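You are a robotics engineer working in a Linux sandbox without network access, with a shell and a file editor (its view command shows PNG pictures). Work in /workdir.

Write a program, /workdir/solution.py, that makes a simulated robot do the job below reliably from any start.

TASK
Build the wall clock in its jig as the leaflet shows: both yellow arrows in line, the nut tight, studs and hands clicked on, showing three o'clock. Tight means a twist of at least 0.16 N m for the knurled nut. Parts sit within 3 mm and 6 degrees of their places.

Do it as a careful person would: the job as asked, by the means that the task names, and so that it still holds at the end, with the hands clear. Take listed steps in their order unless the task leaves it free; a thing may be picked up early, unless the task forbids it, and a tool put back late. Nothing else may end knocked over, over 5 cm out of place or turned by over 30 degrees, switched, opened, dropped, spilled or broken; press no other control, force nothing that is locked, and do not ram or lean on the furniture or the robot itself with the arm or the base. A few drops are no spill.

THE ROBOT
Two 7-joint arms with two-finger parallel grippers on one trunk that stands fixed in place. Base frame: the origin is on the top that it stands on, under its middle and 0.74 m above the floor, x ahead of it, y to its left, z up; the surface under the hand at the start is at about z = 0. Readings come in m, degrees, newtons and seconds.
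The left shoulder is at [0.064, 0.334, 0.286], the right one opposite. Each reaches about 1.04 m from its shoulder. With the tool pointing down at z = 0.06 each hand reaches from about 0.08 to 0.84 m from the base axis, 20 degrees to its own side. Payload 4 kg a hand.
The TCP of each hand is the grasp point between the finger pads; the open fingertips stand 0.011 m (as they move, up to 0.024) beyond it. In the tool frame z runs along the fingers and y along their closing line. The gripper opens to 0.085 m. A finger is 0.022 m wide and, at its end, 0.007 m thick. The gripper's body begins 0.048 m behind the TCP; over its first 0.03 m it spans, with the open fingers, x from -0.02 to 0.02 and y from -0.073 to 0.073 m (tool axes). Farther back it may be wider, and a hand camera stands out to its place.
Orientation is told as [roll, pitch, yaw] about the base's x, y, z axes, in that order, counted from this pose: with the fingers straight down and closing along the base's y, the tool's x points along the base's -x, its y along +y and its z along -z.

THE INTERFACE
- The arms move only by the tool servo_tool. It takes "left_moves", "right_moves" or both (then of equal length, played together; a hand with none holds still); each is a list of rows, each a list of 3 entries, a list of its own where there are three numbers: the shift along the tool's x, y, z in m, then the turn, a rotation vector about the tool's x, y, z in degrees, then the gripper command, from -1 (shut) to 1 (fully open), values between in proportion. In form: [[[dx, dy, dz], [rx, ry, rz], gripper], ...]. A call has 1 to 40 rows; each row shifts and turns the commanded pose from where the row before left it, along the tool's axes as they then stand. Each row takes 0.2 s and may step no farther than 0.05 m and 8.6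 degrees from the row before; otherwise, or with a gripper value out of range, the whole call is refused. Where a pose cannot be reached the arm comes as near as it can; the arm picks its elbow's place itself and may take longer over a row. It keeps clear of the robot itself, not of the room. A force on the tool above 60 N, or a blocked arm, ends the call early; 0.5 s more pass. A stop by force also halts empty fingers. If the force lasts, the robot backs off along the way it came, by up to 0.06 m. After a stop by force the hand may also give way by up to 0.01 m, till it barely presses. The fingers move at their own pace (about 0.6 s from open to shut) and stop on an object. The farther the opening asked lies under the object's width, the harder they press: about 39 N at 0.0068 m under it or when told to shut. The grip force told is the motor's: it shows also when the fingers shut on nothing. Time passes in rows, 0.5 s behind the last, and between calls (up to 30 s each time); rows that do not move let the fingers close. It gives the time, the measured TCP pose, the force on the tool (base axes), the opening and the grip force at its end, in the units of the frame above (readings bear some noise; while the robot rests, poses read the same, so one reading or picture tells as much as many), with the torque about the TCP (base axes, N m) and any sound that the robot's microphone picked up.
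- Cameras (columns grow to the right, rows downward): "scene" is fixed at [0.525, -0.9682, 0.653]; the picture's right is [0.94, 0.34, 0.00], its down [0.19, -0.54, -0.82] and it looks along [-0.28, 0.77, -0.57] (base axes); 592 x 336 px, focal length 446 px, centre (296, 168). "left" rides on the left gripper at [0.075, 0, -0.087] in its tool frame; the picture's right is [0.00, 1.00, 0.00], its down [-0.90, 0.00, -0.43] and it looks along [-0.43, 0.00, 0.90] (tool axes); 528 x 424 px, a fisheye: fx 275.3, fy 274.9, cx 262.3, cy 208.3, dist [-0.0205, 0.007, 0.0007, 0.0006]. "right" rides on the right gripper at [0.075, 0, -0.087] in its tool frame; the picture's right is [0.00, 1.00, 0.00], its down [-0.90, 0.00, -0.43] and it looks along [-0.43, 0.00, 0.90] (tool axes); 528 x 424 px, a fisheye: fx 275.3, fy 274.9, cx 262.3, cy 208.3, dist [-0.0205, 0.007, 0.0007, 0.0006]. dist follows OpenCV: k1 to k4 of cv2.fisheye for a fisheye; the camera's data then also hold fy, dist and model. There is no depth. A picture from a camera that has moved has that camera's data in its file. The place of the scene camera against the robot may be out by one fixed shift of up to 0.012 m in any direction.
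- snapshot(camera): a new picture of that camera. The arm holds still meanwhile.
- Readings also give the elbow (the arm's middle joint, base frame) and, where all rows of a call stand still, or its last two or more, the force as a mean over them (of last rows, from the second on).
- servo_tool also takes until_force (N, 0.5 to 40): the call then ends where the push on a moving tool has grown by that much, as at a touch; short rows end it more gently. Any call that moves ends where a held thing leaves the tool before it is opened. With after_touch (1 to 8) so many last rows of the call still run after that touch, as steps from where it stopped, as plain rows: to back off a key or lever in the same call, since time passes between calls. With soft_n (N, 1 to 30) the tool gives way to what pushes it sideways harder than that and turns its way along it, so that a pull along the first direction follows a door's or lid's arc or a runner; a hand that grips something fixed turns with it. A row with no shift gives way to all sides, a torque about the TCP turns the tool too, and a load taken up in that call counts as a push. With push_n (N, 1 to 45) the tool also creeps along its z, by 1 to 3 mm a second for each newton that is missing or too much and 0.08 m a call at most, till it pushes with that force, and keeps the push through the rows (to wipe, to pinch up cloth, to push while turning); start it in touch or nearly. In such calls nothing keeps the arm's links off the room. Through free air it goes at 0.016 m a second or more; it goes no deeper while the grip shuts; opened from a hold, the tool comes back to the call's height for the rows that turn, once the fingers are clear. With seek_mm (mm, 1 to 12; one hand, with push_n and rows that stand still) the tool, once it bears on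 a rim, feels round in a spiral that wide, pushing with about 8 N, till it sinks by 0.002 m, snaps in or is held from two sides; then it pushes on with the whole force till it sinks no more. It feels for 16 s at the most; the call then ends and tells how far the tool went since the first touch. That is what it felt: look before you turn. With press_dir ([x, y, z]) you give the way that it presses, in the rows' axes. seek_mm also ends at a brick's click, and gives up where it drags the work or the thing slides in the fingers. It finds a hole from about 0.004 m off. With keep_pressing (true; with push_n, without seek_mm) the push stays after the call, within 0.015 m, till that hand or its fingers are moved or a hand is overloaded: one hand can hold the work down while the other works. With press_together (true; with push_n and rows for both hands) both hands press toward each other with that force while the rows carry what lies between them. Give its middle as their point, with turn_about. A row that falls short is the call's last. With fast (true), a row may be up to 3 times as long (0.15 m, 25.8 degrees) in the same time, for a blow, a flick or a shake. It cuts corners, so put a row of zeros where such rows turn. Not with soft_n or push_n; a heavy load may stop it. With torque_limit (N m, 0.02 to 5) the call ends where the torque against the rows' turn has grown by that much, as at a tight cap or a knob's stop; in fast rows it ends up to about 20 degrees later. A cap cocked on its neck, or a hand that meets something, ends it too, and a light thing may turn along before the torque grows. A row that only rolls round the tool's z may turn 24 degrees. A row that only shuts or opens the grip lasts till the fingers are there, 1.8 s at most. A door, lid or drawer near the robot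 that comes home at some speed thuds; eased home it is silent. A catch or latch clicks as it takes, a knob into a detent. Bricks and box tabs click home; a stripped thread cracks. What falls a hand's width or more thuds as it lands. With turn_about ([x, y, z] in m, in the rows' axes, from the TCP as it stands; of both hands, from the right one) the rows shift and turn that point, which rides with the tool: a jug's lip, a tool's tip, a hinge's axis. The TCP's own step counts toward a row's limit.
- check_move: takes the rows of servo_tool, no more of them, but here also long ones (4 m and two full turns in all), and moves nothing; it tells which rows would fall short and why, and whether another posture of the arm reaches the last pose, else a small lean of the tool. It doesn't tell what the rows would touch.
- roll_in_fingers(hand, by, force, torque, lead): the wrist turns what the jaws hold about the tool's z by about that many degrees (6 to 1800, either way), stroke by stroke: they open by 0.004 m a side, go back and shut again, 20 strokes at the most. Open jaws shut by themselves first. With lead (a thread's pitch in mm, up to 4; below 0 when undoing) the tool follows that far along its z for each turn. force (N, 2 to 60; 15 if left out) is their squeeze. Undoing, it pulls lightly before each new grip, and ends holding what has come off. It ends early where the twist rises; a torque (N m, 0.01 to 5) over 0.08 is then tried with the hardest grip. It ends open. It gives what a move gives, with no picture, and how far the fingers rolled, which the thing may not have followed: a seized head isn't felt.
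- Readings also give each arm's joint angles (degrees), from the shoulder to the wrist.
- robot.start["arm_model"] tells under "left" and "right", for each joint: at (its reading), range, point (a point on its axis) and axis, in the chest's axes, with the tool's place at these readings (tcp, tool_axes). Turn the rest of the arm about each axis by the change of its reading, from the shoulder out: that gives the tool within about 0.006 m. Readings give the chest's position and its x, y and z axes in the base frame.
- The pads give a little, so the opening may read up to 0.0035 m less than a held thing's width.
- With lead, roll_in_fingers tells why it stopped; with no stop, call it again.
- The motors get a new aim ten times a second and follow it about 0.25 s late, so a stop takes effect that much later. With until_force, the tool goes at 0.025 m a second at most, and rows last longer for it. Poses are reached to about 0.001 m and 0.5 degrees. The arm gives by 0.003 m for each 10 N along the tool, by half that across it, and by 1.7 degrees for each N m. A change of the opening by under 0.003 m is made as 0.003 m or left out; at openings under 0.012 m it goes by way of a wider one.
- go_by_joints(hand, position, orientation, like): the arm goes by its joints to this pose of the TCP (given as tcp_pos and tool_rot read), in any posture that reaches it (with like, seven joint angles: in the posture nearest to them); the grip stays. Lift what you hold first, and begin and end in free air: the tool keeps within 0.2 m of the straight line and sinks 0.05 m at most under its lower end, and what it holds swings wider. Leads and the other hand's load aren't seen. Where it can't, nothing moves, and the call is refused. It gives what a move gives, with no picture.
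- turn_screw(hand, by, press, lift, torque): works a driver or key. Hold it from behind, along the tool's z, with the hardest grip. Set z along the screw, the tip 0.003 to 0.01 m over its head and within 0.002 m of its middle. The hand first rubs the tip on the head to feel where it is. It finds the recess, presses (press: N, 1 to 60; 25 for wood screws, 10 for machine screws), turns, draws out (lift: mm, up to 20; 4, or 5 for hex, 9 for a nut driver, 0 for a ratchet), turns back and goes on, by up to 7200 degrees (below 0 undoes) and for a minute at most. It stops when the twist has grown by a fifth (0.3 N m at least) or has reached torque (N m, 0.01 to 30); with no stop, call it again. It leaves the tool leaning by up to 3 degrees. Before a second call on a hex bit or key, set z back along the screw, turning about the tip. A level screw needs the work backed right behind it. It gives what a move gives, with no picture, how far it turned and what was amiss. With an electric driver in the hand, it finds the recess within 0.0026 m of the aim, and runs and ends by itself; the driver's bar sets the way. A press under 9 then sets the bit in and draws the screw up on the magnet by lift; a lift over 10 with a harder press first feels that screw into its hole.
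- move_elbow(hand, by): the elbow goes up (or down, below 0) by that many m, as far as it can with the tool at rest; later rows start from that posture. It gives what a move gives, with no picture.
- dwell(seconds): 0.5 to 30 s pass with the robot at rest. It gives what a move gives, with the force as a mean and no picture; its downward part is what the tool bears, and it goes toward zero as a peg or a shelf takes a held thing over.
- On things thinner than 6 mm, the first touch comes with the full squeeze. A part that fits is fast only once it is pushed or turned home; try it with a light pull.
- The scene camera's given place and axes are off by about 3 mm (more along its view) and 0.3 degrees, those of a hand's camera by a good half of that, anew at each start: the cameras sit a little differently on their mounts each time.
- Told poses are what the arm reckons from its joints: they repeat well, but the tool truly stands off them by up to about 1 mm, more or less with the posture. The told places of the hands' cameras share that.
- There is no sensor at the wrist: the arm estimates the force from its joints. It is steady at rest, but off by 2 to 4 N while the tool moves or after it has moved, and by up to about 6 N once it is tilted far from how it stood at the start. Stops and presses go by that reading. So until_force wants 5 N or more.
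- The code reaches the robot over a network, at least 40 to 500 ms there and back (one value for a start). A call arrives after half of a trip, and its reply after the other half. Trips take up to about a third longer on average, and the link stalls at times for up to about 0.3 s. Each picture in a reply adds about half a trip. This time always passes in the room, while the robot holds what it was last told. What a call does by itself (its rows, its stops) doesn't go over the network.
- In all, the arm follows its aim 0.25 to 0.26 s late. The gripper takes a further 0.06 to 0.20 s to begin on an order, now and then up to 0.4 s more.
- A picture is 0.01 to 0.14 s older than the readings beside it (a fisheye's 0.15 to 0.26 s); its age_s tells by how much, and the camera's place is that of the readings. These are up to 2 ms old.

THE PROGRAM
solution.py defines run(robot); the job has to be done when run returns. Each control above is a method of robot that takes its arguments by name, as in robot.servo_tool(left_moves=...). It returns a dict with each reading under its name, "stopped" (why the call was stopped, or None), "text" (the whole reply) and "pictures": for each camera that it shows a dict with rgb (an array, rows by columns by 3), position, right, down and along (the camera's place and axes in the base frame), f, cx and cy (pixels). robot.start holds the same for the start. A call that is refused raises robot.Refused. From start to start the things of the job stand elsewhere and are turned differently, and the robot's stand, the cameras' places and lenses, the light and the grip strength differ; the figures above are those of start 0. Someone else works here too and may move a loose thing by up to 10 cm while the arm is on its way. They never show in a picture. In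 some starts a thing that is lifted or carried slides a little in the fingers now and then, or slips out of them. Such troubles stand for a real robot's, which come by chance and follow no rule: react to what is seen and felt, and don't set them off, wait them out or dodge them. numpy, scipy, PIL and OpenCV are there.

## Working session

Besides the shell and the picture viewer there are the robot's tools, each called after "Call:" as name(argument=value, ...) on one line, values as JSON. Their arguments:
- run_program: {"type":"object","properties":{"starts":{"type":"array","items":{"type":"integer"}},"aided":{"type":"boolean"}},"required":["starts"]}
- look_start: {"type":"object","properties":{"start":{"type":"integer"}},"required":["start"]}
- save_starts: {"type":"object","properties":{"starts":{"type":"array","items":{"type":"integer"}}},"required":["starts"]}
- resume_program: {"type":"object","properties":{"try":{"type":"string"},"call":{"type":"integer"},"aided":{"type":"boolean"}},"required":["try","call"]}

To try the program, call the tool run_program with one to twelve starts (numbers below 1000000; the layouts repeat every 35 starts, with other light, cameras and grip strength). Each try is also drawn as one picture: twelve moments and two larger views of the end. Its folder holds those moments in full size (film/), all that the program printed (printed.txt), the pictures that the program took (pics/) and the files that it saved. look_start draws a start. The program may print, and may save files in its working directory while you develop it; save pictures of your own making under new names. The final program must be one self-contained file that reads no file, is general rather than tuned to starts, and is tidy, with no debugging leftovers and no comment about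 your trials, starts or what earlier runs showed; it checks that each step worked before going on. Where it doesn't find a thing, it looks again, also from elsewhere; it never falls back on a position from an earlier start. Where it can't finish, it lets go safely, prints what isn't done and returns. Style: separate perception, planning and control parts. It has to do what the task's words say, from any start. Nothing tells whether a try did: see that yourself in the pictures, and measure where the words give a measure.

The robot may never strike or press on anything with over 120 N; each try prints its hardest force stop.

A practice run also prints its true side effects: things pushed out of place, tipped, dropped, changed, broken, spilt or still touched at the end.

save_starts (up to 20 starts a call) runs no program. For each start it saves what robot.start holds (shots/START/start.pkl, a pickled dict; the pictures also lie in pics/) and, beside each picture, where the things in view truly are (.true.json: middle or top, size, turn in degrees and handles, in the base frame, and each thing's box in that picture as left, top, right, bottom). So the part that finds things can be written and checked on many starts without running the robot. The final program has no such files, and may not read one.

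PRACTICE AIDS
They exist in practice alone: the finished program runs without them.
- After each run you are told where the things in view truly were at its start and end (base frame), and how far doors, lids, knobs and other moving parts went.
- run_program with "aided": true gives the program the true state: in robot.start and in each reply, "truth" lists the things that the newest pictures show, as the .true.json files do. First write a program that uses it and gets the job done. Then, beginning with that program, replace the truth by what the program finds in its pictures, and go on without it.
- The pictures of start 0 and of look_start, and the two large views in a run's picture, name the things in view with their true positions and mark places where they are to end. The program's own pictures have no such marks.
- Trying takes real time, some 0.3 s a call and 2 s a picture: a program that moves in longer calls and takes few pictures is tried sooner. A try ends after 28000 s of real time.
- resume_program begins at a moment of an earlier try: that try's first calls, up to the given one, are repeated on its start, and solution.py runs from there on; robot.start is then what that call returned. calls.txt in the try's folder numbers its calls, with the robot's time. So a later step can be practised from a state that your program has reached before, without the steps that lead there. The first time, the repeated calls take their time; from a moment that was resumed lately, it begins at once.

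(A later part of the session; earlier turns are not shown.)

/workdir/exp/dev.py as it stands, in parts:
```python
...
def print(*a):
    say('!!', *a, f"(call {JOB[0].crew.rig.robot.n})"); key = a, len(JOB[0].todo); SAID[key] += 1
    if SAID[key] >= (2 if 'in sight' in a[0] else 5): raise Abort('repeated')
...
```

View /workdir/v/a.png

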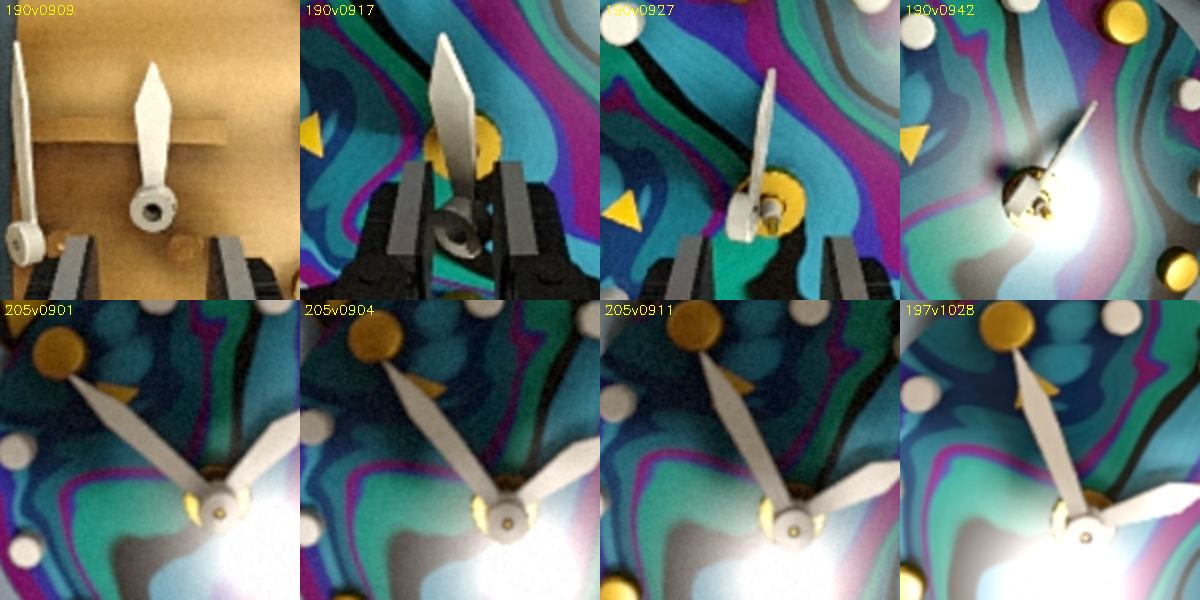

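```bash
cd /workdir && sed -n 95,158p src/40_finding.py | cut -c1-150; sed -n 234,270p src/40_finding.py | cut -c1-150; python3 - <<'EOF'
import glob,re,collections
D=collections.defaultdict(list)
for f in sorted(glob.glob('/workdir/runs/03[45]*/log.txt')):
    L=open(f).read().split('\n')
    for i,l in enumerate(L):
        m=re.match(r'> move (\S+) .* w ([\d.]+)$',l)
        if not m: continue
        for x in L[i+1:i+40]:
            if x.startswith(('==','> move','!!')): break
            r=re.search(r" w=([\d.]+) g=([\d.]+)",x)
            if r and float(r[2])>12: D[m[1],m[2]].append(round(float(r[1])*1000-float(m[2]),1)); break
for k,v in sorted(D.items()):
    v=sorted(v); print(k,len(v),v[:5],'median',v[len(v)//2],v[-7:])
EOF
```

```text
    return max(fits, key=lambda fit: fit.score * fit.length)


def measure_disc(views, rough, screens=()):
    """The disc near a rough pose, turned to its yellow arrow; the score is nil if no arrow shows."""
    depth = 6 if len(views) > 1 else 0.1
    pose = fit_outline(DISC, rough, views, (8, 8, depth), (0.1, 0.1, 0.1), reaches=(10, 6, 3), screens=screens).pose
    angles = np.arange(0.0, 360.0, 2.0)
    ring = pose.apply([(ARROW_RING * direction(angle) + DISC_THICKNESS * Z) * MM for angle in angles])
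    yellow = np.zeros(len(angles))
    for view in views:
        colour = np.log(view.sample(view.project(ring)) + 0.05)
        tinge = colour[:, :2].min(1) - colour[:, 2]
        yellow = np.maximum(yellow, (tinge - max(0.0, np.median(tinge))) * view.shows(ring, screens))
    yellow = sum(np.roll(yellow, step) for step in range(-2, 3)) / 5
    if yellow.max() < 0.22:
        return Fit(pose, 0.0)
    pose = pose @ Pose.level(np.zeros(3), angles[yellow.argmax()])
    return fit_outline(DISC, pose, views, (3, 3, depth), (0.1, 0.1, 3), screens=screens)


def find_disc(view, screens):
    """The best place for the disc, on its pedestal or on the table, in a picture from high up."""
    top = Z * DISC_THICKNESS * MM
    plans = [Plan(view, view.at_height(view.centre - [0, 40], level + top[2]), 0.42, screens)
             for level in (PEDESTAL.high[2], 0.0)]
    fits = [measure_disc([view], match.pose, screens)
            for plan in plans for match in plan.matches(DISC, top, [np.eye(3)], count=2)]
    return max(fits, key=lambda fit: fit.score, default=Fit(Pose(), 0.0))


def yaws(step, rotation=np.eye(3)):
    return [turn(Z, yaw) @ rotation for yaw in np.arange(0.0, 360.0, step)]


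def usual_rests(kind):
    """The ways in which a part most often lies."""
    if kind.two_sided:
        return [np.eye(3), *(yaws(36, turn(Y, 55))[:5] if kind is STEEL_KIND else [])]
    if kind.spins:
        return [np.eye(3), *yaws(30, turn(Y, 90)), *(yaws(45, turn(Y, 45)) if kind is GOLD_KIND else [])]
    return yaws(6) + ([] if kind is MOVEMENT_KIND else yaws(6, turn(X, 90)))


def all_rests(kind, seen):
    """The ways in which a part may lie whose outline from above looks as with the given rotation."""
    if kind.spins:
        tilts = np.arange(0, 91 if kind.two_sided else 181, 15)
        return [rotation for tilt in tilts
                for rotation in yaws(360.0 / max(1, round(20 * np.sin(np.radians(tilt)))), turn(Y, tilt))]
    if kind is MOVEMENT_KIND:
        return [turn(Z, yaw) @ seen for yaw in (-4, 0, 4, 86, 90, 94, 176, 180, 184, 266, 270, 274)]
    return [turn(Z, heading(seen[:, 0]) + back + yaw) @ turn(Y, pitch) @ turn(X, roll)
            for back in (0, 180) for yaw in (-8, -4, 0, 4, 8) for pitch in (-40, -25, -12, 0, 12, 25, 40)
            for roll in (0, 45, -45, 90, -90, 180)]


def steady_variants(kind, pose):
    """The steady poses of a round part whose thickest portion lies where it does in a given pose."""
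    centre = Z * kind.shape.high[2] / 2
    rotations = [turn(Z, heading(pose.axis) + back) @ turn(Y, tilt) for tilt, back in ((0, 0), (90, 0), (90, 180), (180, 0))]
    return [Pose(pose.apply(centre) - rotation @ centre, rotation) for rotation in rotations]


        gaps = np.min([feet[:, 2]] + [shape.distance(place.local(feet)) for shape, place in self.supports], 0)
        touching = gaps < max(gaps.min(), 0.0) + 1.5 * MM
        overhang = ((feet[touching] - pose.apply(kind.shape.points.mean(0))) @ COMPASS.T).min(0).max()
        propped = np.ptp((feet[:, 2] - gaps)[touching]) > 2.5 * MM
        rests = max(np.exp(-(gaps.min() / (3 * MM)) ** 2), 0.45 if gaps.min() > 0 else 0.1) * (gaps.min() > -4.5 * MM)
        steady = 1.0 if kind.is_steady(pose.R) else 0.88 if propped else 0.55 if pose.tilt > 25 else 0.25
        upside_down = pose.tilt > 125 and not kind.two_sided and kind is not GOLD_KIND
        return rests * steady * (1.0 - 0.4 * ramp(overhang, 1 * MM, 3 * MM)) * (0.8 if upside_down else 1.0)

    def merit(self, kind, fit):
        """How much of the pictures a fit explains, and how likely it is."""
        return fit.score ** 3 * fit.length * self.likelihood(kind, fit.pose)

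    def recognise(self, kind, rough, eye):
        """The pose of a part that best explains the pictures near a rough one, which was seen from the eye."""
        poses = self._candidates(kind, rough.apply(kind.middle), eye, all_rests(kind, rough.R))
        if self.judge(kind, self.refine(kind, poses[0])).score < 0.4 * kind.least_score:
            return Fit(rough, 0.0)
        groups = collections.defaultdict(list)
        for pose in poses:
            steady = kind.is_steady(pose.R)
            group = groups[round(pose.tilt / 45) if steady else None]
            if len(group) < (2 if steady else 4) and all(kind.turn_between(pose, other) > 25 for other in group):
                group.append(pose)
        merit = functools.partial(self.merit, kind)
        best = max((self.judge(kind, self.refine(kind, pose)) for group in groups.values() for pose in group), key=merit)
        variants = steady_variants(kind, best.pose) if kind.spins else []
        best = max([best, *(self.judge(kind, self.refine(kind, pose)) for pose in variants)], key=merit)
        return self._right_way_up(kind, best) if kind is WHITE_KIND and abs(best.pose.axis[2]) > 0.99 else best

    def _right_way_up(self, kind, fit):
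        """Settles whether a stud stands on its pin or on its head, whose side may look darker than the table."""
        options = [self.judge(kind, self.refine(kind, pose, finish), finish)
                   for pose in (fit.pose, kind.turned_over(fit.pose))
                   for finish in (kind.finish, Finish(None, kind.finish.hue))]
        return Fit(max(options, key=functools.partial(self.merit, kind)).pose, fit.score, fit.length)
('gold', '17.6') 90 [-17.6, -8.0, -0.4, -0.4, -0.1] median 0.2 [0.6, 0.6, 0.6, 0.6, 0.6, 1.2, 2.0]
('gold', '19.4') 1 [0.3] median 0.3 [0.3]
('hour', '14.0') 14 [-0.4, -0.3, -0.3, -0.1, -0.1] median 0.0 [0.0, 0.0, 0.0, 0.1, 0.1, 0.4, 1.5]
('knurled', '23.2') 20 [-0.2, -0.1, 0.0, 0.4, 0.4] median 0.6 [0.8, 0.8, 0.9, 0.9, 0.9, 0.9, 1.0]
('minute', '14.0') 12 [-7.2, -0.4, -0.4, -0.3, -0.3] median -0.1 [-0.1, -0.1, 0.0, 0.0, 0.1, 0.3, 0.4]
('minute', '7.0') 1 [0.2] median 0.2 [0.2]
('minute', '7.5') 1 [-0.3] median -0.3 [-0.3]
('movement@[-108.5', '55.6') 1 [0.4] median 0.4 [0.4]
('movement@[-119.1', '55.6') 1 [0.6] median 0.6 [0.6]
('movement@[-136.3', '55.6') 1 [0.4] median 0.4 [0.4]
('movement@[-145.9', '55.6') 1 [0.3] median 0.3 [0.3]
('movement@[-147.5', '55.6') 1 [-55.6] median -55.6 [-55.6]
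('movement@[-149.7', '55.6') 1 [0.6] median 0.6 [0.6]
('movement@[-151.3', '55.6') 1 [0.5] median 0.5 [0.5]
('movement@[-160.', '55.6') 1 [0.4] median 0.4 [0.4]
('movement@[-161.7', '55.6') 1 [0.5] median 0.5 [0.5]
('movement@[-164.1', '55.6') 1 [0.4] median 0.4 [0.4]
('movement@[-171.9', '55.6') 1 [0.5] median 0.5 [0.5]
('movement@[-173.9', '55.6') 1 [0.4] median 0.4 [0.4]
('movement@[-194.2', '55.6') 1 [0.5] median 0.5 [0.5]
('movement@[-200.2', '55.6') 1 [0.4] median 0.4 [0.4]
('movement@[-201.7', '55.6') 1 [0.4] median 0.4 [0.4]
('movement@[-206.2', '55.6') 1 [0.4] median 0.4 [0.4]
('movement@[-206.6', '55.6') 1 [0.3] median 0.3 [0.3]
('movement@[-207.2', '55.6') 1 [0.4] median 0.4 [0.4]
('movement@[-209.4', '55.6') 1 [0.6] median 0.6 [0.6]
('movement@[-216.2', '55.6') 1 [0.4] median 0.4 [0.4]
('movement@[-217.3', '55.6') 1 [0.4] median 0.4 [0.4]
('movement@[-218.9', '55.6') 1 [0.3] median 0.3 [0.3]
('movement@[-227.8', '55.6') 1 [0.3] median 0.3 [0.3]
('movement@[-235.9', '55.6') 1 [0.3] median 0.3 [0.3]
('movement@[-247.7', '55.6') 1 [0.4] median 0.4 [0.4]
('movement@[-255.7', '55.6') 1 [0.4] median 0.4 [0.4]
('movement@[-262.2', '55.6') 1 [0.4] median 0.4 [0.4]
('movement@[-271.6', '55.6') 1 [0.4] median 0.4 [0.4]
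('movement@[-278.1', '55.6') 1 [0.4] median 0.4 [0.4]
('steel', '22.8') 18 [-1.7, -1.7, -1.6, -0.8, -0.4] median -0.1 [0.0, 0.0, 0.0, 0.0, 0.1, 0.1, 0.1]
('white', '11.8') 386 [-11.8, -11.8, -11.8, -11.8, -11.8] median 0.4 [0.8, 0.8, 0.8, 0.9, 1.0, 1.0, 5.2]
('white', '13.8') 1 [-1.2] median -1.2 [-1.2]
('white', '14.8') 1 [-0.1] median -0.1 [-0.1]
('white', '15.5') 24 [-15.5, 0.3, 0.4, 0.4, 0.4] median 0.5 [0.6, 0.8, 0.8, 0.8, 0.9, 0.9, 1.3]
('white', '16.6') 4 [-4.6, -2.2, -1.8, -1.8] median -1.8 [-4.6, -2.2, -1.8, -1.8]
('white', '17.0') 2 [-7.7, -6.6] median -6.6 [-7.7, -6.6]
```

```bash
cd /workdir && wc -l src/* && cat src/85_handling*
```

```text
   272 src/10_geometry.py
   210 src/20_models.py
   175 src/30_camera.py
   269 src/40_finding.py
   304 src/50_scene.py
   323 src/60_kinematics.py
   507 src/65_grasps.py
   181 src/70_control.py
   141 src/80_crew.py
   158 src/82_search.py
   425 src/85_handling.py
   111 src/90_job.py
  3076 total


# ======================================================================================
# Control: handling parts
# ======================================================================================

def heard_snap(reply):
    return "snap" in reply["text"] or "click" in reply["text"]


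class Handler:
    """Takes a part with one hand, and sets it down or puts it into the clock."""

    PUSH, OVERTRAVEL = 18.0, 0.018
    PECKS = [(0.0, 0.0), (1.0, 0.0), (-1.0, 0.0), (0.0, 1.0), (0.0, -1.0), (2.0, 0.0), (-2.0, 0.0)]
    PRESS_OPENINGS = {RUBBER_KIND: 0.014, STEEL_KIND: 0.014, NUT_KIND: 0.014, HOUR_KIND: 0.008, MINUTE_KIND: 0.008}
    NUT_TWIST, NUT_PITCH, LEAST_THREAD = 0.25, 1.0, 2.5 * MM
    HAND_TOLERANCE, HAND_SPRING = 4.3, 4.0

    def __init__(self, crew):
        self.crew, self.scene, self.rig = crew, crew.scene, crew.rig
        self.planner = GraspPlanner(crew)
        self.spins = itertools.cycle((0.0, 0.0, 100.0))

    def carry_out(self, transfer):
        """Takes a part and brings it to its goal. A grasp that fails isn't liked again."""
        self.planner.failed.append(transfer.part.pose @ transfer.grasp.tool)
        self._pick(transfer)
        if isinstance(transfer.goal, Seat):
            self._put_in(transfer.arm, transfer.goal)
        else:
            self._set_down(transfer.arm, [transfer.goal])
        self.planner.failed.pop()

    def shove(self, part):
        """Moves a part that no hand can take a little way aside; tells whether there was a way to do so."""
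        plan = self.planner.stroke(part)
        if plan is None:
            return False
        arm, posture, (start, way, opening, press) = plan
        self.planner.failed.append(start)
        self.scene.failures.append(part.middle)
        arm.set_grip(opening)
        self.crew.go(arm, posture, [start, start.shifted(way)])
        part.measured = False
        arm.feel(start.raised(-3 * press), step=2 * MM)
        if arm.pose.p[2] - start.p[2] < 2.5 * MM:
            arm.move([arm.aim.raised(-press), arm.aim.raised(-press).shifted(way)], 2 * MM, until_force=10.0)
        clear = arm.aim.raised(3 * press).shifted(-unit(way) * 1.5 * MM)
        arm.glide(clear, clear.raised(STAND_OFF))
        return True

    def _pick(self, transfer):
        arm, part, grasp = transfer.arm, transfer.part, transfer.grasp
        tool = part.pose @ grasp.tool
        arm.set_grip(grasp.opening)
        self.crew.go(arm, transfer.posture, [tool, tool.shifted(transfer.way_out)])
        if not self.scene.confirm(part, self.crew.look(arm)):
            raise Setback(f"the {part.kind.name} isn't where it was")
        tool, part.measured = part.pose @ grasp.tool, False
        arm.glide(backed(tool, STAND_OFF))
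        trouble = self._close_on(arm, part, grasp, transfer.goal.tilt is None)
        if trouble:
            self.scene.failures.append(part.middle)
            arm.set_grip(grasp.opening)
            arm.glide(backed(tool, STAND_OFF))
            raise Setback(f"{trouble} the {part.kind.name}")
        arm.load = Load(part.kind, grasp, arm.pose.inverse() @ part.pose)
        self.scene.loose.remove(part)
        arm.glide(arm.aim.shifted(transfer.way_out))

    def _close_on(self, arm, part, grasp, anyhow):
        """Feels its way in to a grasp and shuts the fingers; tells what went wrong, if anything did."""
        tool, pads = part.pose @ grasp.tool, part.pose.apply(grasp.pad_corners())
        grounded = (pads[:, 2] - self.scene.ground(pads)).min() < 1.5 * MM
        arm.feel(tool.raised(1.5 * MM * grounded), 8.0)
        if (tool.p - arm.pose.p) @ tool.axis > (2.5 + 1.5 * grounded) * MM:
            return "something is in the way at"
        if grounded:
            arm.feel(tool.raised(-3.5 * MM), step=MM)
        arm.set_grip(grasp.grip.clench)
        return None if arm.holds(grasp.grip, anyhow) else "the fingers missed"

    def _let_go(self, arm, grasp):
        """Opens the fingers and draws the hand back."""
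        arm.set_grip(grasp.opening)
        arm.load = None
        arm.glide(backed(arm.aim, 0.02), backed(arm.aim, 0.02).raised(0.025))

    def _landings(self, arm, goal):
        """A few ways to a goal with the load; of rests, first those from which it can be taken further."""
        def useful(tool):
            return goal.tilt == TOPPLING or self.planner.can_go_on(Part(arm.load.kind, tool @ arm.load.pose))

        query = self.crew.planner(arm), goal, arm.load.grasp, arm.joints
        preferred = self.planner.landings(*query, useful) if isinstance(goal, Rest) else []
        return itertools.islice(itertools.chain(preferred, self.planner.landings(*query)), 8)

    def _bring(self, arm, goals):
        """Takes the load to above the first goal that can be reached; gives the tool's pose at that goal."""
        for _, posture, tool in (landing for goal in goals for landing in self._landings(arm, goal)):
            try:
                self.crew.go(arm, posture, [tool])
            except NoWay:
                continue
            if not arm.is_laden:
                raise Setback(f"the {arm.load.kind.name} slipped out of the fingers")
            return tool
        raise Setback(f"the {arm.load.kind.name} can't be put down as it is held")

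    def _set_down(self, arm, rests):
        tool, load = self._bring(arm, rests), arm.load
        arm.glide(tool.raised(Rest.hover))
        if not arm.feel(tool.raised(0.009), 10.0, 0.005):
            arm.feel(tool.raised(-0.005), 5.0, MM)
        self.scene.loose.append(Part(load.kind, arm.pose @ load.pose, measured=False))
        self.scene.last_stops.append(self.scene.loose[-1].middle)
        self._let_go(arm, load.grasp)

    def _take_aim(self, arm, seat):
        """The tool's pose that puts the load on its seat, by a picture of both."""
        load, view = arm.load, self.crew.look(arm)
        fit = measure_load(view, load)
        if fit.score > 0.8 * load.kind.least_score:
            load.place(fit.pose)
        held = arm.pose @ load.pose
        if self.scene.built and not self.scene.refit_clock(view, [(load.kind.shape, held)]):
            raise Setback("the clock doesn't show in its jig")
        if not (arm.holds(load.grasp.grip) and seat.suits(load.grasp)):
            raise Setback(f"the {load.kind.name} has slid in the fingers")
        place = find_hole(view, seat.pose, [(load.kind.shape, held)]) if load.kind in STUD_KINDS else seat.pose.p
        target = Pose(place, shortest_turn(held.axis, Z) @ held.R) if load.kind.spins else seat.pose
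        return target @ load.pose.inverse()

    def _put_in(self, arm, seat):
        """Puts the load on its seat and notes it as built in."""
        self._bring(arm, [seat])
        drive = self._click_in if seat.clicks else self._lower
        for _ in range(3):
            tool = self._take_aim(arm, seat)
            arm.glide(tool.raised(seat.hover), tool.raised(seat.clearance))
            outcome = drive(arm, seat, tool)
            if outcome is not None:
                break
            arm.glide(tool.raised(seat.hover))
        else:
            raise Setback(f"the {seat.name} doesn't go onto its seat")
        grasp, arm.load = arm.load.grasp, None
        part = Part(seat.kind, arm.pose @ grasp.tool.inverse(), measured=False)
        self.scene.loose.append(part)
        if seat.kind is NUT_KIND and outcome:
            self._tighten(arm, seat, part)
        else:
            self._let_go(arm, grasp)
            self._check(arm, seat, part, outcome)

    def _lower(self, arm, seat, tool):
        """Lowers the load, trying beside a spot that blocks it. Tells whether it went on smoothly; None if not at all."""
        goal = tool.raised(seat.drop(arm.load.grasp) if seat.kind in WASHER_KINDS else -4 * MM)
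        for peck in self.PECKS:
            aside = arm.pose.R @ np.r_[peck, 0.0] * [MM, MM, 0.0]
            if any(peck):
                arm.glide(arm.aim.raised(0.002), tool.shifted(aside).raised(arm.aim.p[2] + 0.002 - tool.p[2]))
            touched = arm.feel(goal.shifted(aside), step=(1 if seat.kind is NUT_KIND else 2) * MM)
            held = arm.holds(arm.load.grasp.grip)
            height = arm.pose.p[2] - tool.p[2]
            if held and seat.kind is NUT_KIND and height < self.LEAST_THREAD:
                arm.glide(tool.raised(seat.hover), step=0.006)
                arm.load.place(NUT_KIND.turned_over(arm.load.pose))
                raise Setback("the nut takes no thread this way up")
            if not held or not touched or height < seat.catch:
                return held and height < seat.catch
        return None

    def _click_in(self, arm, seat, tool):
        """Pushes the load home. Tells whether it clicked; None if it didn't find its way in."""
        arm.feel(tool.raised(-self.OVERTRAVEL), self.PUSH, 2 * MM)
        for _ in range(2):
            if heard_snap(self.rig.readings) or not arm.is_laden:
                break
            arm.glide(arm.pose.raised(0.003))
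            arm.seek(self.PUSH, 4 if seat.kind in STUD_KINDS else 3)
        clicked = heard_snap(self.rig.readings)
        return clicked if clicked or arm.pose.p[2] - tool.p[2] < seat.catch else None

    def _build_in(self, part, pose):
        self.scene.loose.remove(part)
        self.scene.built.append(Part(part.kind, pose))

    def _sightings(self, arm, seat, part):
        """Fits for a part on its seat: from where the arm stands, then from other sides."""
        view = self.crew.look(arm)
        if self.scene.built:
            self.scene.refit_clock(view, [part.body])
        yield self.scene.find_on_seat(seat.kind, seat.pose, [view])
        for spin in (0.0, 120.0):
            views = self.crew.look_at(seat.pose.p, Finder.FROM_NEAR, 0.1, spin=spin)
            for some in (views, views[:1], views[1:]):
                yield self.scene.find_on_seat(seat.kind, seat.pose, some)

    def _check(self, arm, seat, part, felt_right):
        """Notes a part as built in if touch or sight bear that out; presses it home if it stands proud."""
        if felt_right and seat.kind is not MOVEMENT_KIND:
            return self._build_in(part, seat.pose)
        fit = next((fit for fit in self._sightings(arm, seat, part) if fit.score > seat.kind.least_score), None)
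        if fit is None:
            raise Setback(f"the {seat.name} doesn't show on its seat")
        if seat.kind is MOVEMENT_KIND:
            self._build_in(part, Pose.level([*fit.pose.p[:2], seat.pose.p[2]], fit.pose.yaw))
        else:
            part.pose = fit.pose
            self.finish(seat, part)

    def _hover_over(self, place, opening, arms=None, yaw=None):
        """Takes a hand to above a place on the clock, fingers down, with its x along a yaw if given; gives the arm."""
        def moves(arm):
            for side in arm.pose.yaw + SWINGS if yaw is None else (yaw, yaw + 180):
                tool = Pose(place + Z * fingertip(opening), tool_down(side))
                yield [tool.raised(0.04), tool.raised(0.015)]

        arm, posture, move = self.crew.easiest(moves, arms, clearance=0.0)
        arm.set_grip(opening)
        self.crew.go(arm, posture, move[1:])
        self.scene.refit_clock(self.crew.look(arm))
        return arm

    def finish(self, seat, part):
        """Brings home a part that already stands on its seat."""
        part.measured = seat.on_shaft
        if seat.kind is NUT_KIND:
            arm = self._hover_over(part.pose.p, 0.035, [self.crew.right])
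            self._straddle_nut(arm)
            return self._tighten(arm, seat, part)
        if seat.kind in STUD_KINDS and any(self._straighten(seat, seat.pose.yaw + spin) for spin in (0, 90)):
            return self._build_in(part, seat.pose)
        arm = self._hover_over(part.pose.p + Z * seat.kind.shape.high[2], self.PRESS_OPENINGS.get(seat.kind, 0.0))
        self._press(arm, seat, part)

    def _grip_on_seat(self, seat, height, yaw):
        """Grips a part that stands on its seat, with the fingertips so high above that; gives the arm."""
        width = GRIPS[seat.kind][0].width
        arm = self._hover_over(seat.pose.p + Z * height, width + 0.01, yaw=yaw)
        tool = Pose(seat.pose.p + Z * (height + fingertip(width)), tool_down(arm.pose.yaw))
        arm.glide(tool.raised(0.03), tool.raised(0.012))
        arm.feel(tool)
        arm.set_grip(0.0)
        return arm

    def _draw_back(self, arm):
        arm.set_grip(arm.opening + 0.01)
        arm.glide(arm.aim.raised(0.04))

    def _straighten(self, seat, yaw):
        """Grips a stud in its hole, which sets it straight between the pads, and pushes it; tells whether it clicked."""
        arm = self._grip_on_seat(seat, 7 * MM, yaw)
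        if arm.holds(GRIPS[seat.kind][0]):
            arm.feel(arm.aim.raised(-self.OVERTRAVEL), self.PUSH, 2 * MM)
        clicked = heard_snap(self.rig.readings)
        self._draw_back(arm)
        return clicked

    def set_hand(self, seat):
        """Looks where a hand on the shaft points and turns it by its hub if need be; tells whether it is right."""
        hand = next(part for part in self.scene.built if part.kind is seat.kind)
        views = self.crew.look_at(seat.pose.apply(X * 0.015), Finder.FROM_NEAR, spin=next(self.spins))
        self.scene.refit_clock(views[0])
        fit = self.scene.find_hand(seat.kind, seat.pose, views)
        if fit.score < 0.7 * seat.kind.least_score:
            raise Setback(f"the {seat.name} doesn't show on the shaft")
        hand.pose = Pose.level(seat.pose.p, fit.pose.yaw)
        errors = np.array([wrap(fit.pose.yaw - yaw) for yaw in (seat.pose.yaw, self.scene.jig.yaw + seat.offset.yaw)])
        if np.abs(errors).max() < self.HAND_TOLERANCE:
            return True
        arm = self._grip_on_seat(seat, 2.5 * MM, hand.pose.yaw)
        if arm.holds(GRIPS[seat.kind][0]):
            self._turn_hub(arm, -errors.mean())
        self._draw_back(arm)
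        return False

    def _turn_hub(self, arm, angle):
        """Turns a gripped hand on its shaft; one that only springs is first turned further, till it lets go."""
        goal = arm.aim.turned(turn(Z, angle), arm.aim.p)
        arm.move([goal], 0.01)
        if "pop" not in self.rig.readings["text"]:
            arm.move([goal.turned(turn(Z, np.sign(angle) * self.HAND_SPRING), goal.p), goal], 0.01)

    def _press(self, arm, seat, part):
        """Sets the fingertips on a part from above, and notes it as built in if it is then down on its seat."""
        top = seat.kind.shape.high[2] + fingertip(self.PRESS_OPENINGS.get(seat.kind, 0.0))
        home = Pose(seat.pose.p + Z * top, tool_down(arm.pose.yaw))
        arm.glide(home.raised(0.03), home.raised(max(0.0, part.pose.p[2] - seat.pose.p[2]) + 0.008))
        arm.feel(home.raised(-self.OVERTRAVEL), self.PUSH if seat.clicks else Arm.TOUCH, 1.5 * MM)
        proud = arm.pose.p[2] - home.p[2]
        arm.glide(home.raised(0.04))
        if abs(proud) > 2.5 * MM:
            part.measured = seat.on_shaft and proud > 0
            raise Setback(f"the {seat.name} isn't felt down on its seat")
        self._build_in(part, seat.pose)

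    def _straddle_nut(self, arm):
        """Sets the open fingers on either side of the nut, just above the disc."""
        tip = self.scene.base.pose.p + Z * (DISC_THICKNESS + 1.8) * MM
        tool = Pose(tip + Z * fingertip(GRIPS[NUT_KIND][0].width), tool_down(arm.pose.yaw))
        arm.glide(tool.raised(max(0.0, arm.pose.p[2] - tool.p[2])), tool)

    def _tighten(self, arm, seat, part):
        """Runs the nut down its thread until the twist rises, and feels whether it is down."""
        part.pose, part.measured = seat.pose.raised(0.006), True
        for _ in range(10):
            if arm.roll(360, self.NUT_TWIST, self.NUT_PITCH):
                break
            self.scene.refit_clock(self.crew.look(arm), [part.body])
            self._straddle_nut(arm)
        else:
            part.measured = False
            raise Setback("the nut doesn't get tight")
        arm.glide(arm.pose.raised(0.03))
        arm.set_grip(self.PRESS_OPENINGS[NUT_KIND])
        self.scene.refit_clock(self.crew.look(arm), [part.body])
        self._press(arm, seat, part)

    def recover(self):
        """Gets the hands clear after a setback, and sets down what they still hold."""
        for arm in self.crew.arms():
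            if arm.pose.p[2] < 0.15 and arm.feel(arm.aim.raised(0.03), 15.0, 0.01) and arm.is_laden:
                arm.set_grip(min(FULL_OPENING, arm.opening + 0.004))
                arm.move([arm.aim.raised(0.04)], 0.02)
            if arm.load is None:
                continue
            part = Part(arm.load.kind, arm.pose @ arm.load.pose, measured=False)
            if not arm.is_laden:
                arm.set_grip(0.0)
            if arm.is_laden:
                rests = [*ways_to_rest(self.scene, part), Rest(self.scene, part, arm.load.grasp.slant)]
                self._set_down(arm, [rest for rest in rests if rest.lean(arm.load.grasp.tool.R) is not None])
            else:
                part.pose = part.pose.raised(self.scene.ground(part.pose.p[None])[0] + 0.005 - part.pose.p[2])
                self.scene.loose.append(part)
                arm.load = None


class DiscCarrier:
    """Carries the disc between both hands, for it is wider than the fingers open."""

    def __init__(self, crew):
        self.crew, self.scene, self.rig = crew, crew.scene, crew.rig
        self.straddle = None

    def _play(self, paths, **options):
        """Moves both tools along their paths of poses, in step."""
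        moves = {f"{arm.hand}_moves": [arm.rows(a, b, 1)[0] for a, b in zip(path, path[1:])]
                 for arm, path in zip(self.straddle.arms, paths)}
        stopped = self.rig.call("servo_tool", **moves, **options)["stopped"]
        for arm, path in zip(self.straddle.arms, paths):
            arm.note_aim(arm.aim @ path[0].inverse() @ path[-1])
        return stopped

    def _reach(self, disc, gap, rows, **options):
        """Sets the hands at a gap from the rim."""
        return self._play([[arm.aim.toward(tool, share) for share in np.linspace(0, 1, rows + 1)]
                           for arm, tool in zip(self.straddle.arms, self.straddle.tools(disc, gap))], **options)

    def _shift(self, start, goal, step, **options):
        """Moves the held disc from one pose to another; gives where it should now be."""
        leader = self.straddle.arms[0]
        distance, angle = start.gap(goal)
        way = [start.toward(goal, share) for share in np.linspace(0, 1, min(39, int(max(distance / step, angle / 3))) + 2)]
        holds = [start.inverse() @ arm.pose for arm in self.straddle.arms]
        if self._play([[pose @ hold for pose in way] for hold in holds], **options) and not options:
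            raise Setback("the disc met something on its way")
        return leader.pose @ holds[0].inverse()

    def _see(self, guess):
        """The disc's pose in the leader's picture, near a guess."""
        view = self.crew.look(self.straddle.arms[0])
        fit = fit_outline(DISC, guess, [view], (3, 3, 3), (2, 2, 2), reaches=(8, 6, 4, 3, 2, 1.5, 1.5))
        if fit.score < DISC_KIND.least_score or fit.pose.tilt > 6:
            raise Setback("the disc isn't where it should be")
        return fit.pose

    def _approach(self, disc):
        paths = zip(self.straddle.tools(disc.pose, Straddle.BESIDE), self.straddle.tools(disc.pose, Straddle.TIGHT))
        for arm, posture, onward in zip(self.straddle.arms, self.straddle.postures, paths):
            arm.set_grip(Straddle.OPENING)
            self.crew.go(arm, posture, onward, alone=arm is self.straddle.arms[0])
        disc.pose = self._see(disc.pose)

    def _let_go(self):
        """Parts the hands, raises them and parks one."""
        arms = self.straddle.arms
        outward = unit((arms[0].pose.p - arms[1].pose.p) * [1.0, 1.0, 0.0])
        for out, up, rows in ((0.013, 0.0, 6), (0.0, 0.06, 3), (0.02, 0.0, 1)):
            self._play([[arm.pose.shifted((sense * out * outward + up * Z) * share) for share in np.linspace(0, 1, rows + 1)]
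                        for arm, sense in zip(arms, (1, -1))])

    def carry(self, disc, seat):
        """Takes the disc over the shaft and down onto the jig's pegs; notes it as built in if it sits right."""
        self.straddle, goal = plan_straddle(self.crew, disc, seat.pose)
        if self.straddle is None:
            raise Setback("the two hands can't get at the disc")
        leader = self.straddle.arms[0]
        self.scene.refit_clock(self.crew.look_at(goal.p + Z * 0.012, Finder.FROM_NEAR, arms=[leader])[0], [disc.body])
        goal = Pose(seat.pose.p, goal.R)
        disc.measured = False
        try:
            self._approach(disc)
            self._reach(disc.pose.raised(0.022), Straddle.BESIDE, 3)
            if self._reach(disc.pose, Straddle.BESIDE, 8, until_force=8.0):
                raise Setback("something is in the way beside the disc")
            self._reach(disc.pose, Straddle.TIGHT, 10)
            disc.pose = self._see(disc.pose)
            high = goal.raised(Straddle.CARRY - goal.p[2])
            for stop, step in ((disc.pose.raised(high.p[2] - disc.pose.p[2]), 0.008), (high, 0.012),
                               (goal.raised(0.022), 0.006)):
                disc.pose = self._shift(disc.pose, stop, step)
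                disc.pose = self._see(disc.pose)
            disc.pose = self._shift(disc.pose, goal.raised(-0.004), 0.002, until_force=6.0)
        finally:
            if apart(leader.pose.p, self.straddle.arms[1].pose.p) < 2 * (Straddle.TOUCH + 0.015):
                self._let_go()
        disc.pose = self._see(disc.pose)
        if abs(disc.pose.p[2] - seat.pose.p[2]) > 2 * MM or disc.pose.gap(seat.pose)[1] > 3.0:
            raise Setback("the disc doesn't sit right yet")
        self.scene.loose.remove(disc)
        self.scene.built.append(Part(DISC_KIND, Pose.level([*disc.pose.p[:2], DISC_LEVEL * MM], disc.pose.yaw)))
```

```bash
cd /workdir && cat src/90_job* src/82_search*
```

```text
# ======================================================================================
# The job
# ======================================================================================

class Job:
    """The leaflet's steps, each one tried until it has been seen or felt to work."""

    def __init__(self, robot):
        self.scene = Scene()
        self.crew = Crew(Rig(robot), self.scene)
        self.finder, self.handler = Finder(self.crew), Handler(self.crew)
        self.todo, self.unsure = leaflet_steps(self.scene), []

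    def _persist(self, move, *arguments, tries=16):
        """Repeats a move until it tells that its step is done, getting clear after each setback; tells whether it is."""
        troubled = False
        while tries > 0:
            try:
                if troubled:
                    self.handler.recover()
                    troubled = False
                if move(*arguments):
                    return True
                tries -= 1
            except Setback as setback:
                print(f"Setback: {setback}.")
                tries, troubled = tries - setback.weight, True
        with contextlib.suppress(Setback):
            self.handler.recover()
        return False

    def _carry(self, errands, arms=None):
        """Does the first errand that a hand can do; tells whether there was one."""
        transfer = self.handler.planner.transfer(errands, arms)
        if transfer is not None:
            self.handler.carry_out(transfer)
        return transfer is not None

    def _put_in(self, parts, seat):
        """Takes one of some parts to a seat; the nut by the right hand if can be, which also tightens it."""
        errands = [(part, seat) for part in parts]
        return (seat.kind is NUT_KIND and self._carry(errands, [self.crew.right])) or self._carry(errands)

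    def _set_aside(self, parts):
        """Moves one of some parts to a freer spot, if possible one that gets nearer to upright by that."""
        errands = [(part, rest) for part in parts for rest in ways_to_rest(self.scene, part)]
        return self._carry(sorted(errands, key=lambda errand: errand[1].tilt is None))

    def _shove(self, parts):
        return any(map(self.handler.shove, parts))

    def _take_a_way(self, ways, part):
        """Takes the first way that is open, beginning further down the list the more a part was tried in vain."""
        first = self.scene.failures_at(part) // 2 % len(ways)
        return any(way(*arguments) for way, *arguments in ways[first:] + ways[:first])

    def _clear_jig(self):
        """Takes one stray part from where the disc would cover it; tells whether none is left that can be moved."""
        self.finder.refresh()
        strays = [part for part in self.scene.loose if part.kind not in (MOVEMENT_KIND, DISC_KIND)
                  and apart(part.middle, self.scene.jig.p) < JIG_SHADOW]
        return not strays or not self._take_a_way([(self._set_aside, strays), (self._shove, strays)], strays[0])

    def _install(self, seat):
        """Makes one move toward filling a seat; tells whether it is filled."""
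        parts, built = self.finder.parts(seat.kind), len(self.scene.built)
        seated = next(filter(seat.bears, parts), None)
        neighbours = [part for part in self.scene.loose
                      if part.kind is not DISC_KIND and 0 < apart(part.middle, parts[0].middle) < 0.07]
        detours = [(way, some) for some in ((neighbours, parts) if seat.kind is STEEL_KIND else (parts, neighbours))
                   for way in (self._set_aside, self._shove)]
        if seat.kind is DISC_KIND:
            DiscCarrier(self.crew).carry(parts[0], seat)
        elif seated is not None:
            self.handler.finish(seat, seated)
        elif not self._take_a_way([(self._put_in, parts, seat), *detours], parts[0]):
            parts[0].measured = False
            raise Setback(f"no hand gets at the {seat.kind.name}")
        return len(self.scene.built) > built

    def build(self):
        """Goes through the leaflet's steps for as long as they work out."""
        if not (self._persist(self.finder.find_jig) and self._persist(self.finder.take_inventory)):
            return
        for seat in list(self.todo):
            if seat.kind in (MOVEMENT_KIND, DISC_KIND):
                self.finder.look_into_nooks(SMALL_KINDS)
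                self._persist(self._clear_jig)
            if not self._persist(self._install, seat):
                return
            self.todo.remove(seat)
            if seat.kind in HAND_KINDS and not self._persist(self.handler.set_hand, seat, tries=5):
                self.unsure.append(f"setting the {seat.name}")

    def withdraw(self):
        """Sets down what the hands hold and takes them clear of the work."""
        for step in (self.handler.recover, *(functools.partial(self.crew.park, arm) for arm in self.crew.arms())):
            try:
                step()
            except Setback as setback:
                print(f"Setback: {setback}.")


def run(robot):
    job = Job(robot)
    job.build()
    job.withdraw()
    undone = job.unsure + [seat.name for seat in job.todo]
    print(f"Not done: {', '.join(undone)}." if undone else "The clock is built.")


# ======================================================================================
# Control: looking about
# ======================================================================================

class Finder:
    """Takes the cameras to wherever the scene isn't known well enough."""

    OVERVIEWS = [(0.25, 0.0, 0.4), (0.3, 0.2, 0.4), (0.3, -0.2, 0.4), (0.4, 0.0, 0.42)]
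    FROM_HIGH, FROM_NEAR = (0.34, 0.30, 0.38), (0.18, 0.21, 0.25)
    BENCH_RADIUS = 0.56
    JIG_NOOKS = [(75, 32), (20, 62), (-35, 62), (-62, 0), (-35, -62), (20, -62), (75, -32)]

    def __init__(self, crew):
        self.crew, self.scene = crew, crew.scene
        self.unseen_fixtures = [(RACK, 0.012, 0.75), (TRAY, 0.008, 0.55)]
        self.inspected, self.in_vain = [], collections.defaultdict(list)

    def find_jig(self):
        """Finds the jig and the leaflet from high up, and calibrates both cameras on the jig."""
        crew, scene = self.crew, self.scene
        for arm in crew.arms():
            if arm.pose.p[2] < 0.34:
                arm.glide(arm.pose.raised(0.36 - arm.pose.p[2]))
        for place in self.OVERVIEWS:
            try:
                arm, posture, _ = crew.easiest(lambda _: [[Pose(place, tool_down(side))] for side in (180, 150, 210)])
                crew.go(arm, posture)
            except Setback:
                continue
            view = crew.look(arm)
            jig = find_fixture(view, JIG, POCKET_FLOOR * MM, TRUNK)
            leaflet = find_leaflet(view, jig.pose)
            if jig.score > 0.45 and leaflet.score > 0.6:
                scene.furnish(jig.pose, leaflet.pose)
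                first, second = (crew.calibrate(arm) for arm in crew.arms())
                scene.furnish(first.toward(second, 0.5), leaflet.pose)
                return True
        raise NotFound("the jig and the leaflet aren't in sight")

    def take_inventory(self):
        """Finds the other fixtures and as many of the parts as show; the rest is searched for when its turn comes."""
        survey = Survey(self.scene, self.scene.jig.p, self.BENCH_RADIUS)
        while (self.unseen_fixtures or self.scene.missing(DISC_KIND)) and self._widen(survey):
            self._note_fixtures(survey.views[-1])
            self._note_disc(survey.views[-1])
        for kind in SMALL_KINDS:
            self._comb(kind, survey)
        return True

    def look_into_nooks(self, kinds, spared=0):
        """Inspects the jig's plate, where parts show badly, while more than so many of some kind are missing."""
        for nook in self.JIG_NOOKS:
            if any(self.scene.missing(kind) > spared for kind in kinds):
                with contextlib.suppress(Setback):
                    self.inspect(self.scene.jig.apply(np.r_[nook, 12] * MM), lenient=True)

    def _widen(self, survey):
        """Adds a picture to a survey; tells whether there was anything left to see."""
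        while (aim := survey.next_aim()) is not None:
            try:
                survey.views += self.crew.look_at(aim, self.FROM_HIGH, spin=survey.spin)
                return True
            except Setback:
                continue
        return False

    def _note_fixtures(self, view):
        for entry in list(self.unseen_fixtures):
            shape, level, least_score = entry
            fit = find_fixture(view, shape, level, self.scene.room[1:] + self.scene.supports())
            if fit.score > least_score:
                self.scene.fixtures.append((shape, fit.pose))
                self.unseen_fixtures.remove(entry)

    def _note_disc(self, view):
        if self.scene.missing(DISC_KIND):
            fit = find_disc(view, self.scene.room[1:])
            if fit.score > DISC_KIND.least_score:
                self._inspect_disc(fit.pose)

    def _inspect_disc(self, rough):
        scene = self.scene
        scene.loose = [part for part in scene.loose if part.kind is not DISC_KIND]
        fit = measure_disc(self._close_pictures(rough.p + Z * DISC_THICKNESS * MM, 0.07), rough, scene.room[1:])
        if fit.score > DISC_KIND.least_score:
            scene.loose.append(Part(DISC_KIND, fit.pose))
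            raised = fit.pose.p[2] > 0.03 and apart(fit.pose.p, scene.jig.p) > JIG_SHADOW
            if raised and all(shape is not PEDESTAL for shape, _ in scene.fixtures):
                scene.fixtures.append((PEDESTAL, Pose(fit.pose.p * [1.0, 1.0, 0.0])))

    def _close_pictures(self, place, farther=0.0):
        """Two pictures of a place, from another side if it has been looked at over and over."""
        visits = sum(apart(place, other) < 0.02 for other in self.inspected)
        self.inspected.append(place)
        distances, spin = np.add(self.FROM_NEAR, farther), 100.0 * max(0, visits - 1)
        try:
            return self.crew.look_at(place, distances, 0.12, spin=spin)
        except Setback:
            return self.crew.look_at(place, distances, 0.06, spin=spin)

    def inspect(self, place, hints=(), lenient=False):
        """Brings what is known round a place up to date."""
        self.scene.take_stock(self._close_pictures(place), place, 0.05, hints, lenient)

    def _comb(self, kind, survey, spared=0):
        """Inspects a survey's likely spots until no more than so many parts of a kind are missing."""
        misses = 0
        while self.scene.missing(kind) > spared and misses < 6:
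            sighting = survey.best_sighting(kind, self.in_vain[kind])
            if sighting.trust < 0.45 + 0.05 * misses and self._widen(survey):
                continue
            if sighting.trust < 0.17:
                return
            before = self.scene.missing(kind)
            survey.checked[kind].append(sighting.middle)
            with contextlib.suppress(Setback):
                self.inspect(sighting.middle, [sighting])
            if self.scene.missing(kind) >= before:
                misses += 1
                self.in_vain[kind].append(sighting.middle)

    def _search(self, kind, place, spared):
        """Looks for a part round a place, then on the whole bench, then once more from other sides."""
        bench = self.scene.jig.p, self.BENCH_RADIUS
        for area in ((place, 0.2), bench, (*bench, 120.0)):
            survey = Survey(self.scene, *area)
            if kind is DISC_KIND:
                while self.scene.missing(kind) and self._widen(survey):
                    self._note_disc(survey.views[-1])
            else:
                self._comb(kind, survey, spared)
                if area is bench:
                    self.look_into_nooks([kind], spared)

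    def refresh(self):
        """Measures the parts that may have moved, and searches for those that have gone."""
        for part in [part for part in self.scene.loose if not part.measured]:
            if part not in self.scene.loose:
                continue
            known, missing = len(self.scene.lying(part.kind)), self.scene.missing(part.kind)
            if part.kind is DISC_KIND:
                self._inspect_disc(part.pose)
            else:
                self.inspect(part.middle, [part])
                self.scene.loose = [other for other in self.scene.loose if other is not part]
            if len(self.scene.lying(part.kind)) < known:
                self._search(part.kind, part.middle, missing)

    def parts(self, kind):
        """The loose parts of a kind, freshly measured where need be; there is at least one."""
        self.refresh()
        if not self.scene.lying(kind):
            self._search(kind, self.scene.jig.p, self.scene.wanted(kind) - 1)
        if not self.scene.lying(kind):
            raise NotFound(f"no {kind.name} is in sight")
        return self.scene.lying(kind)
```

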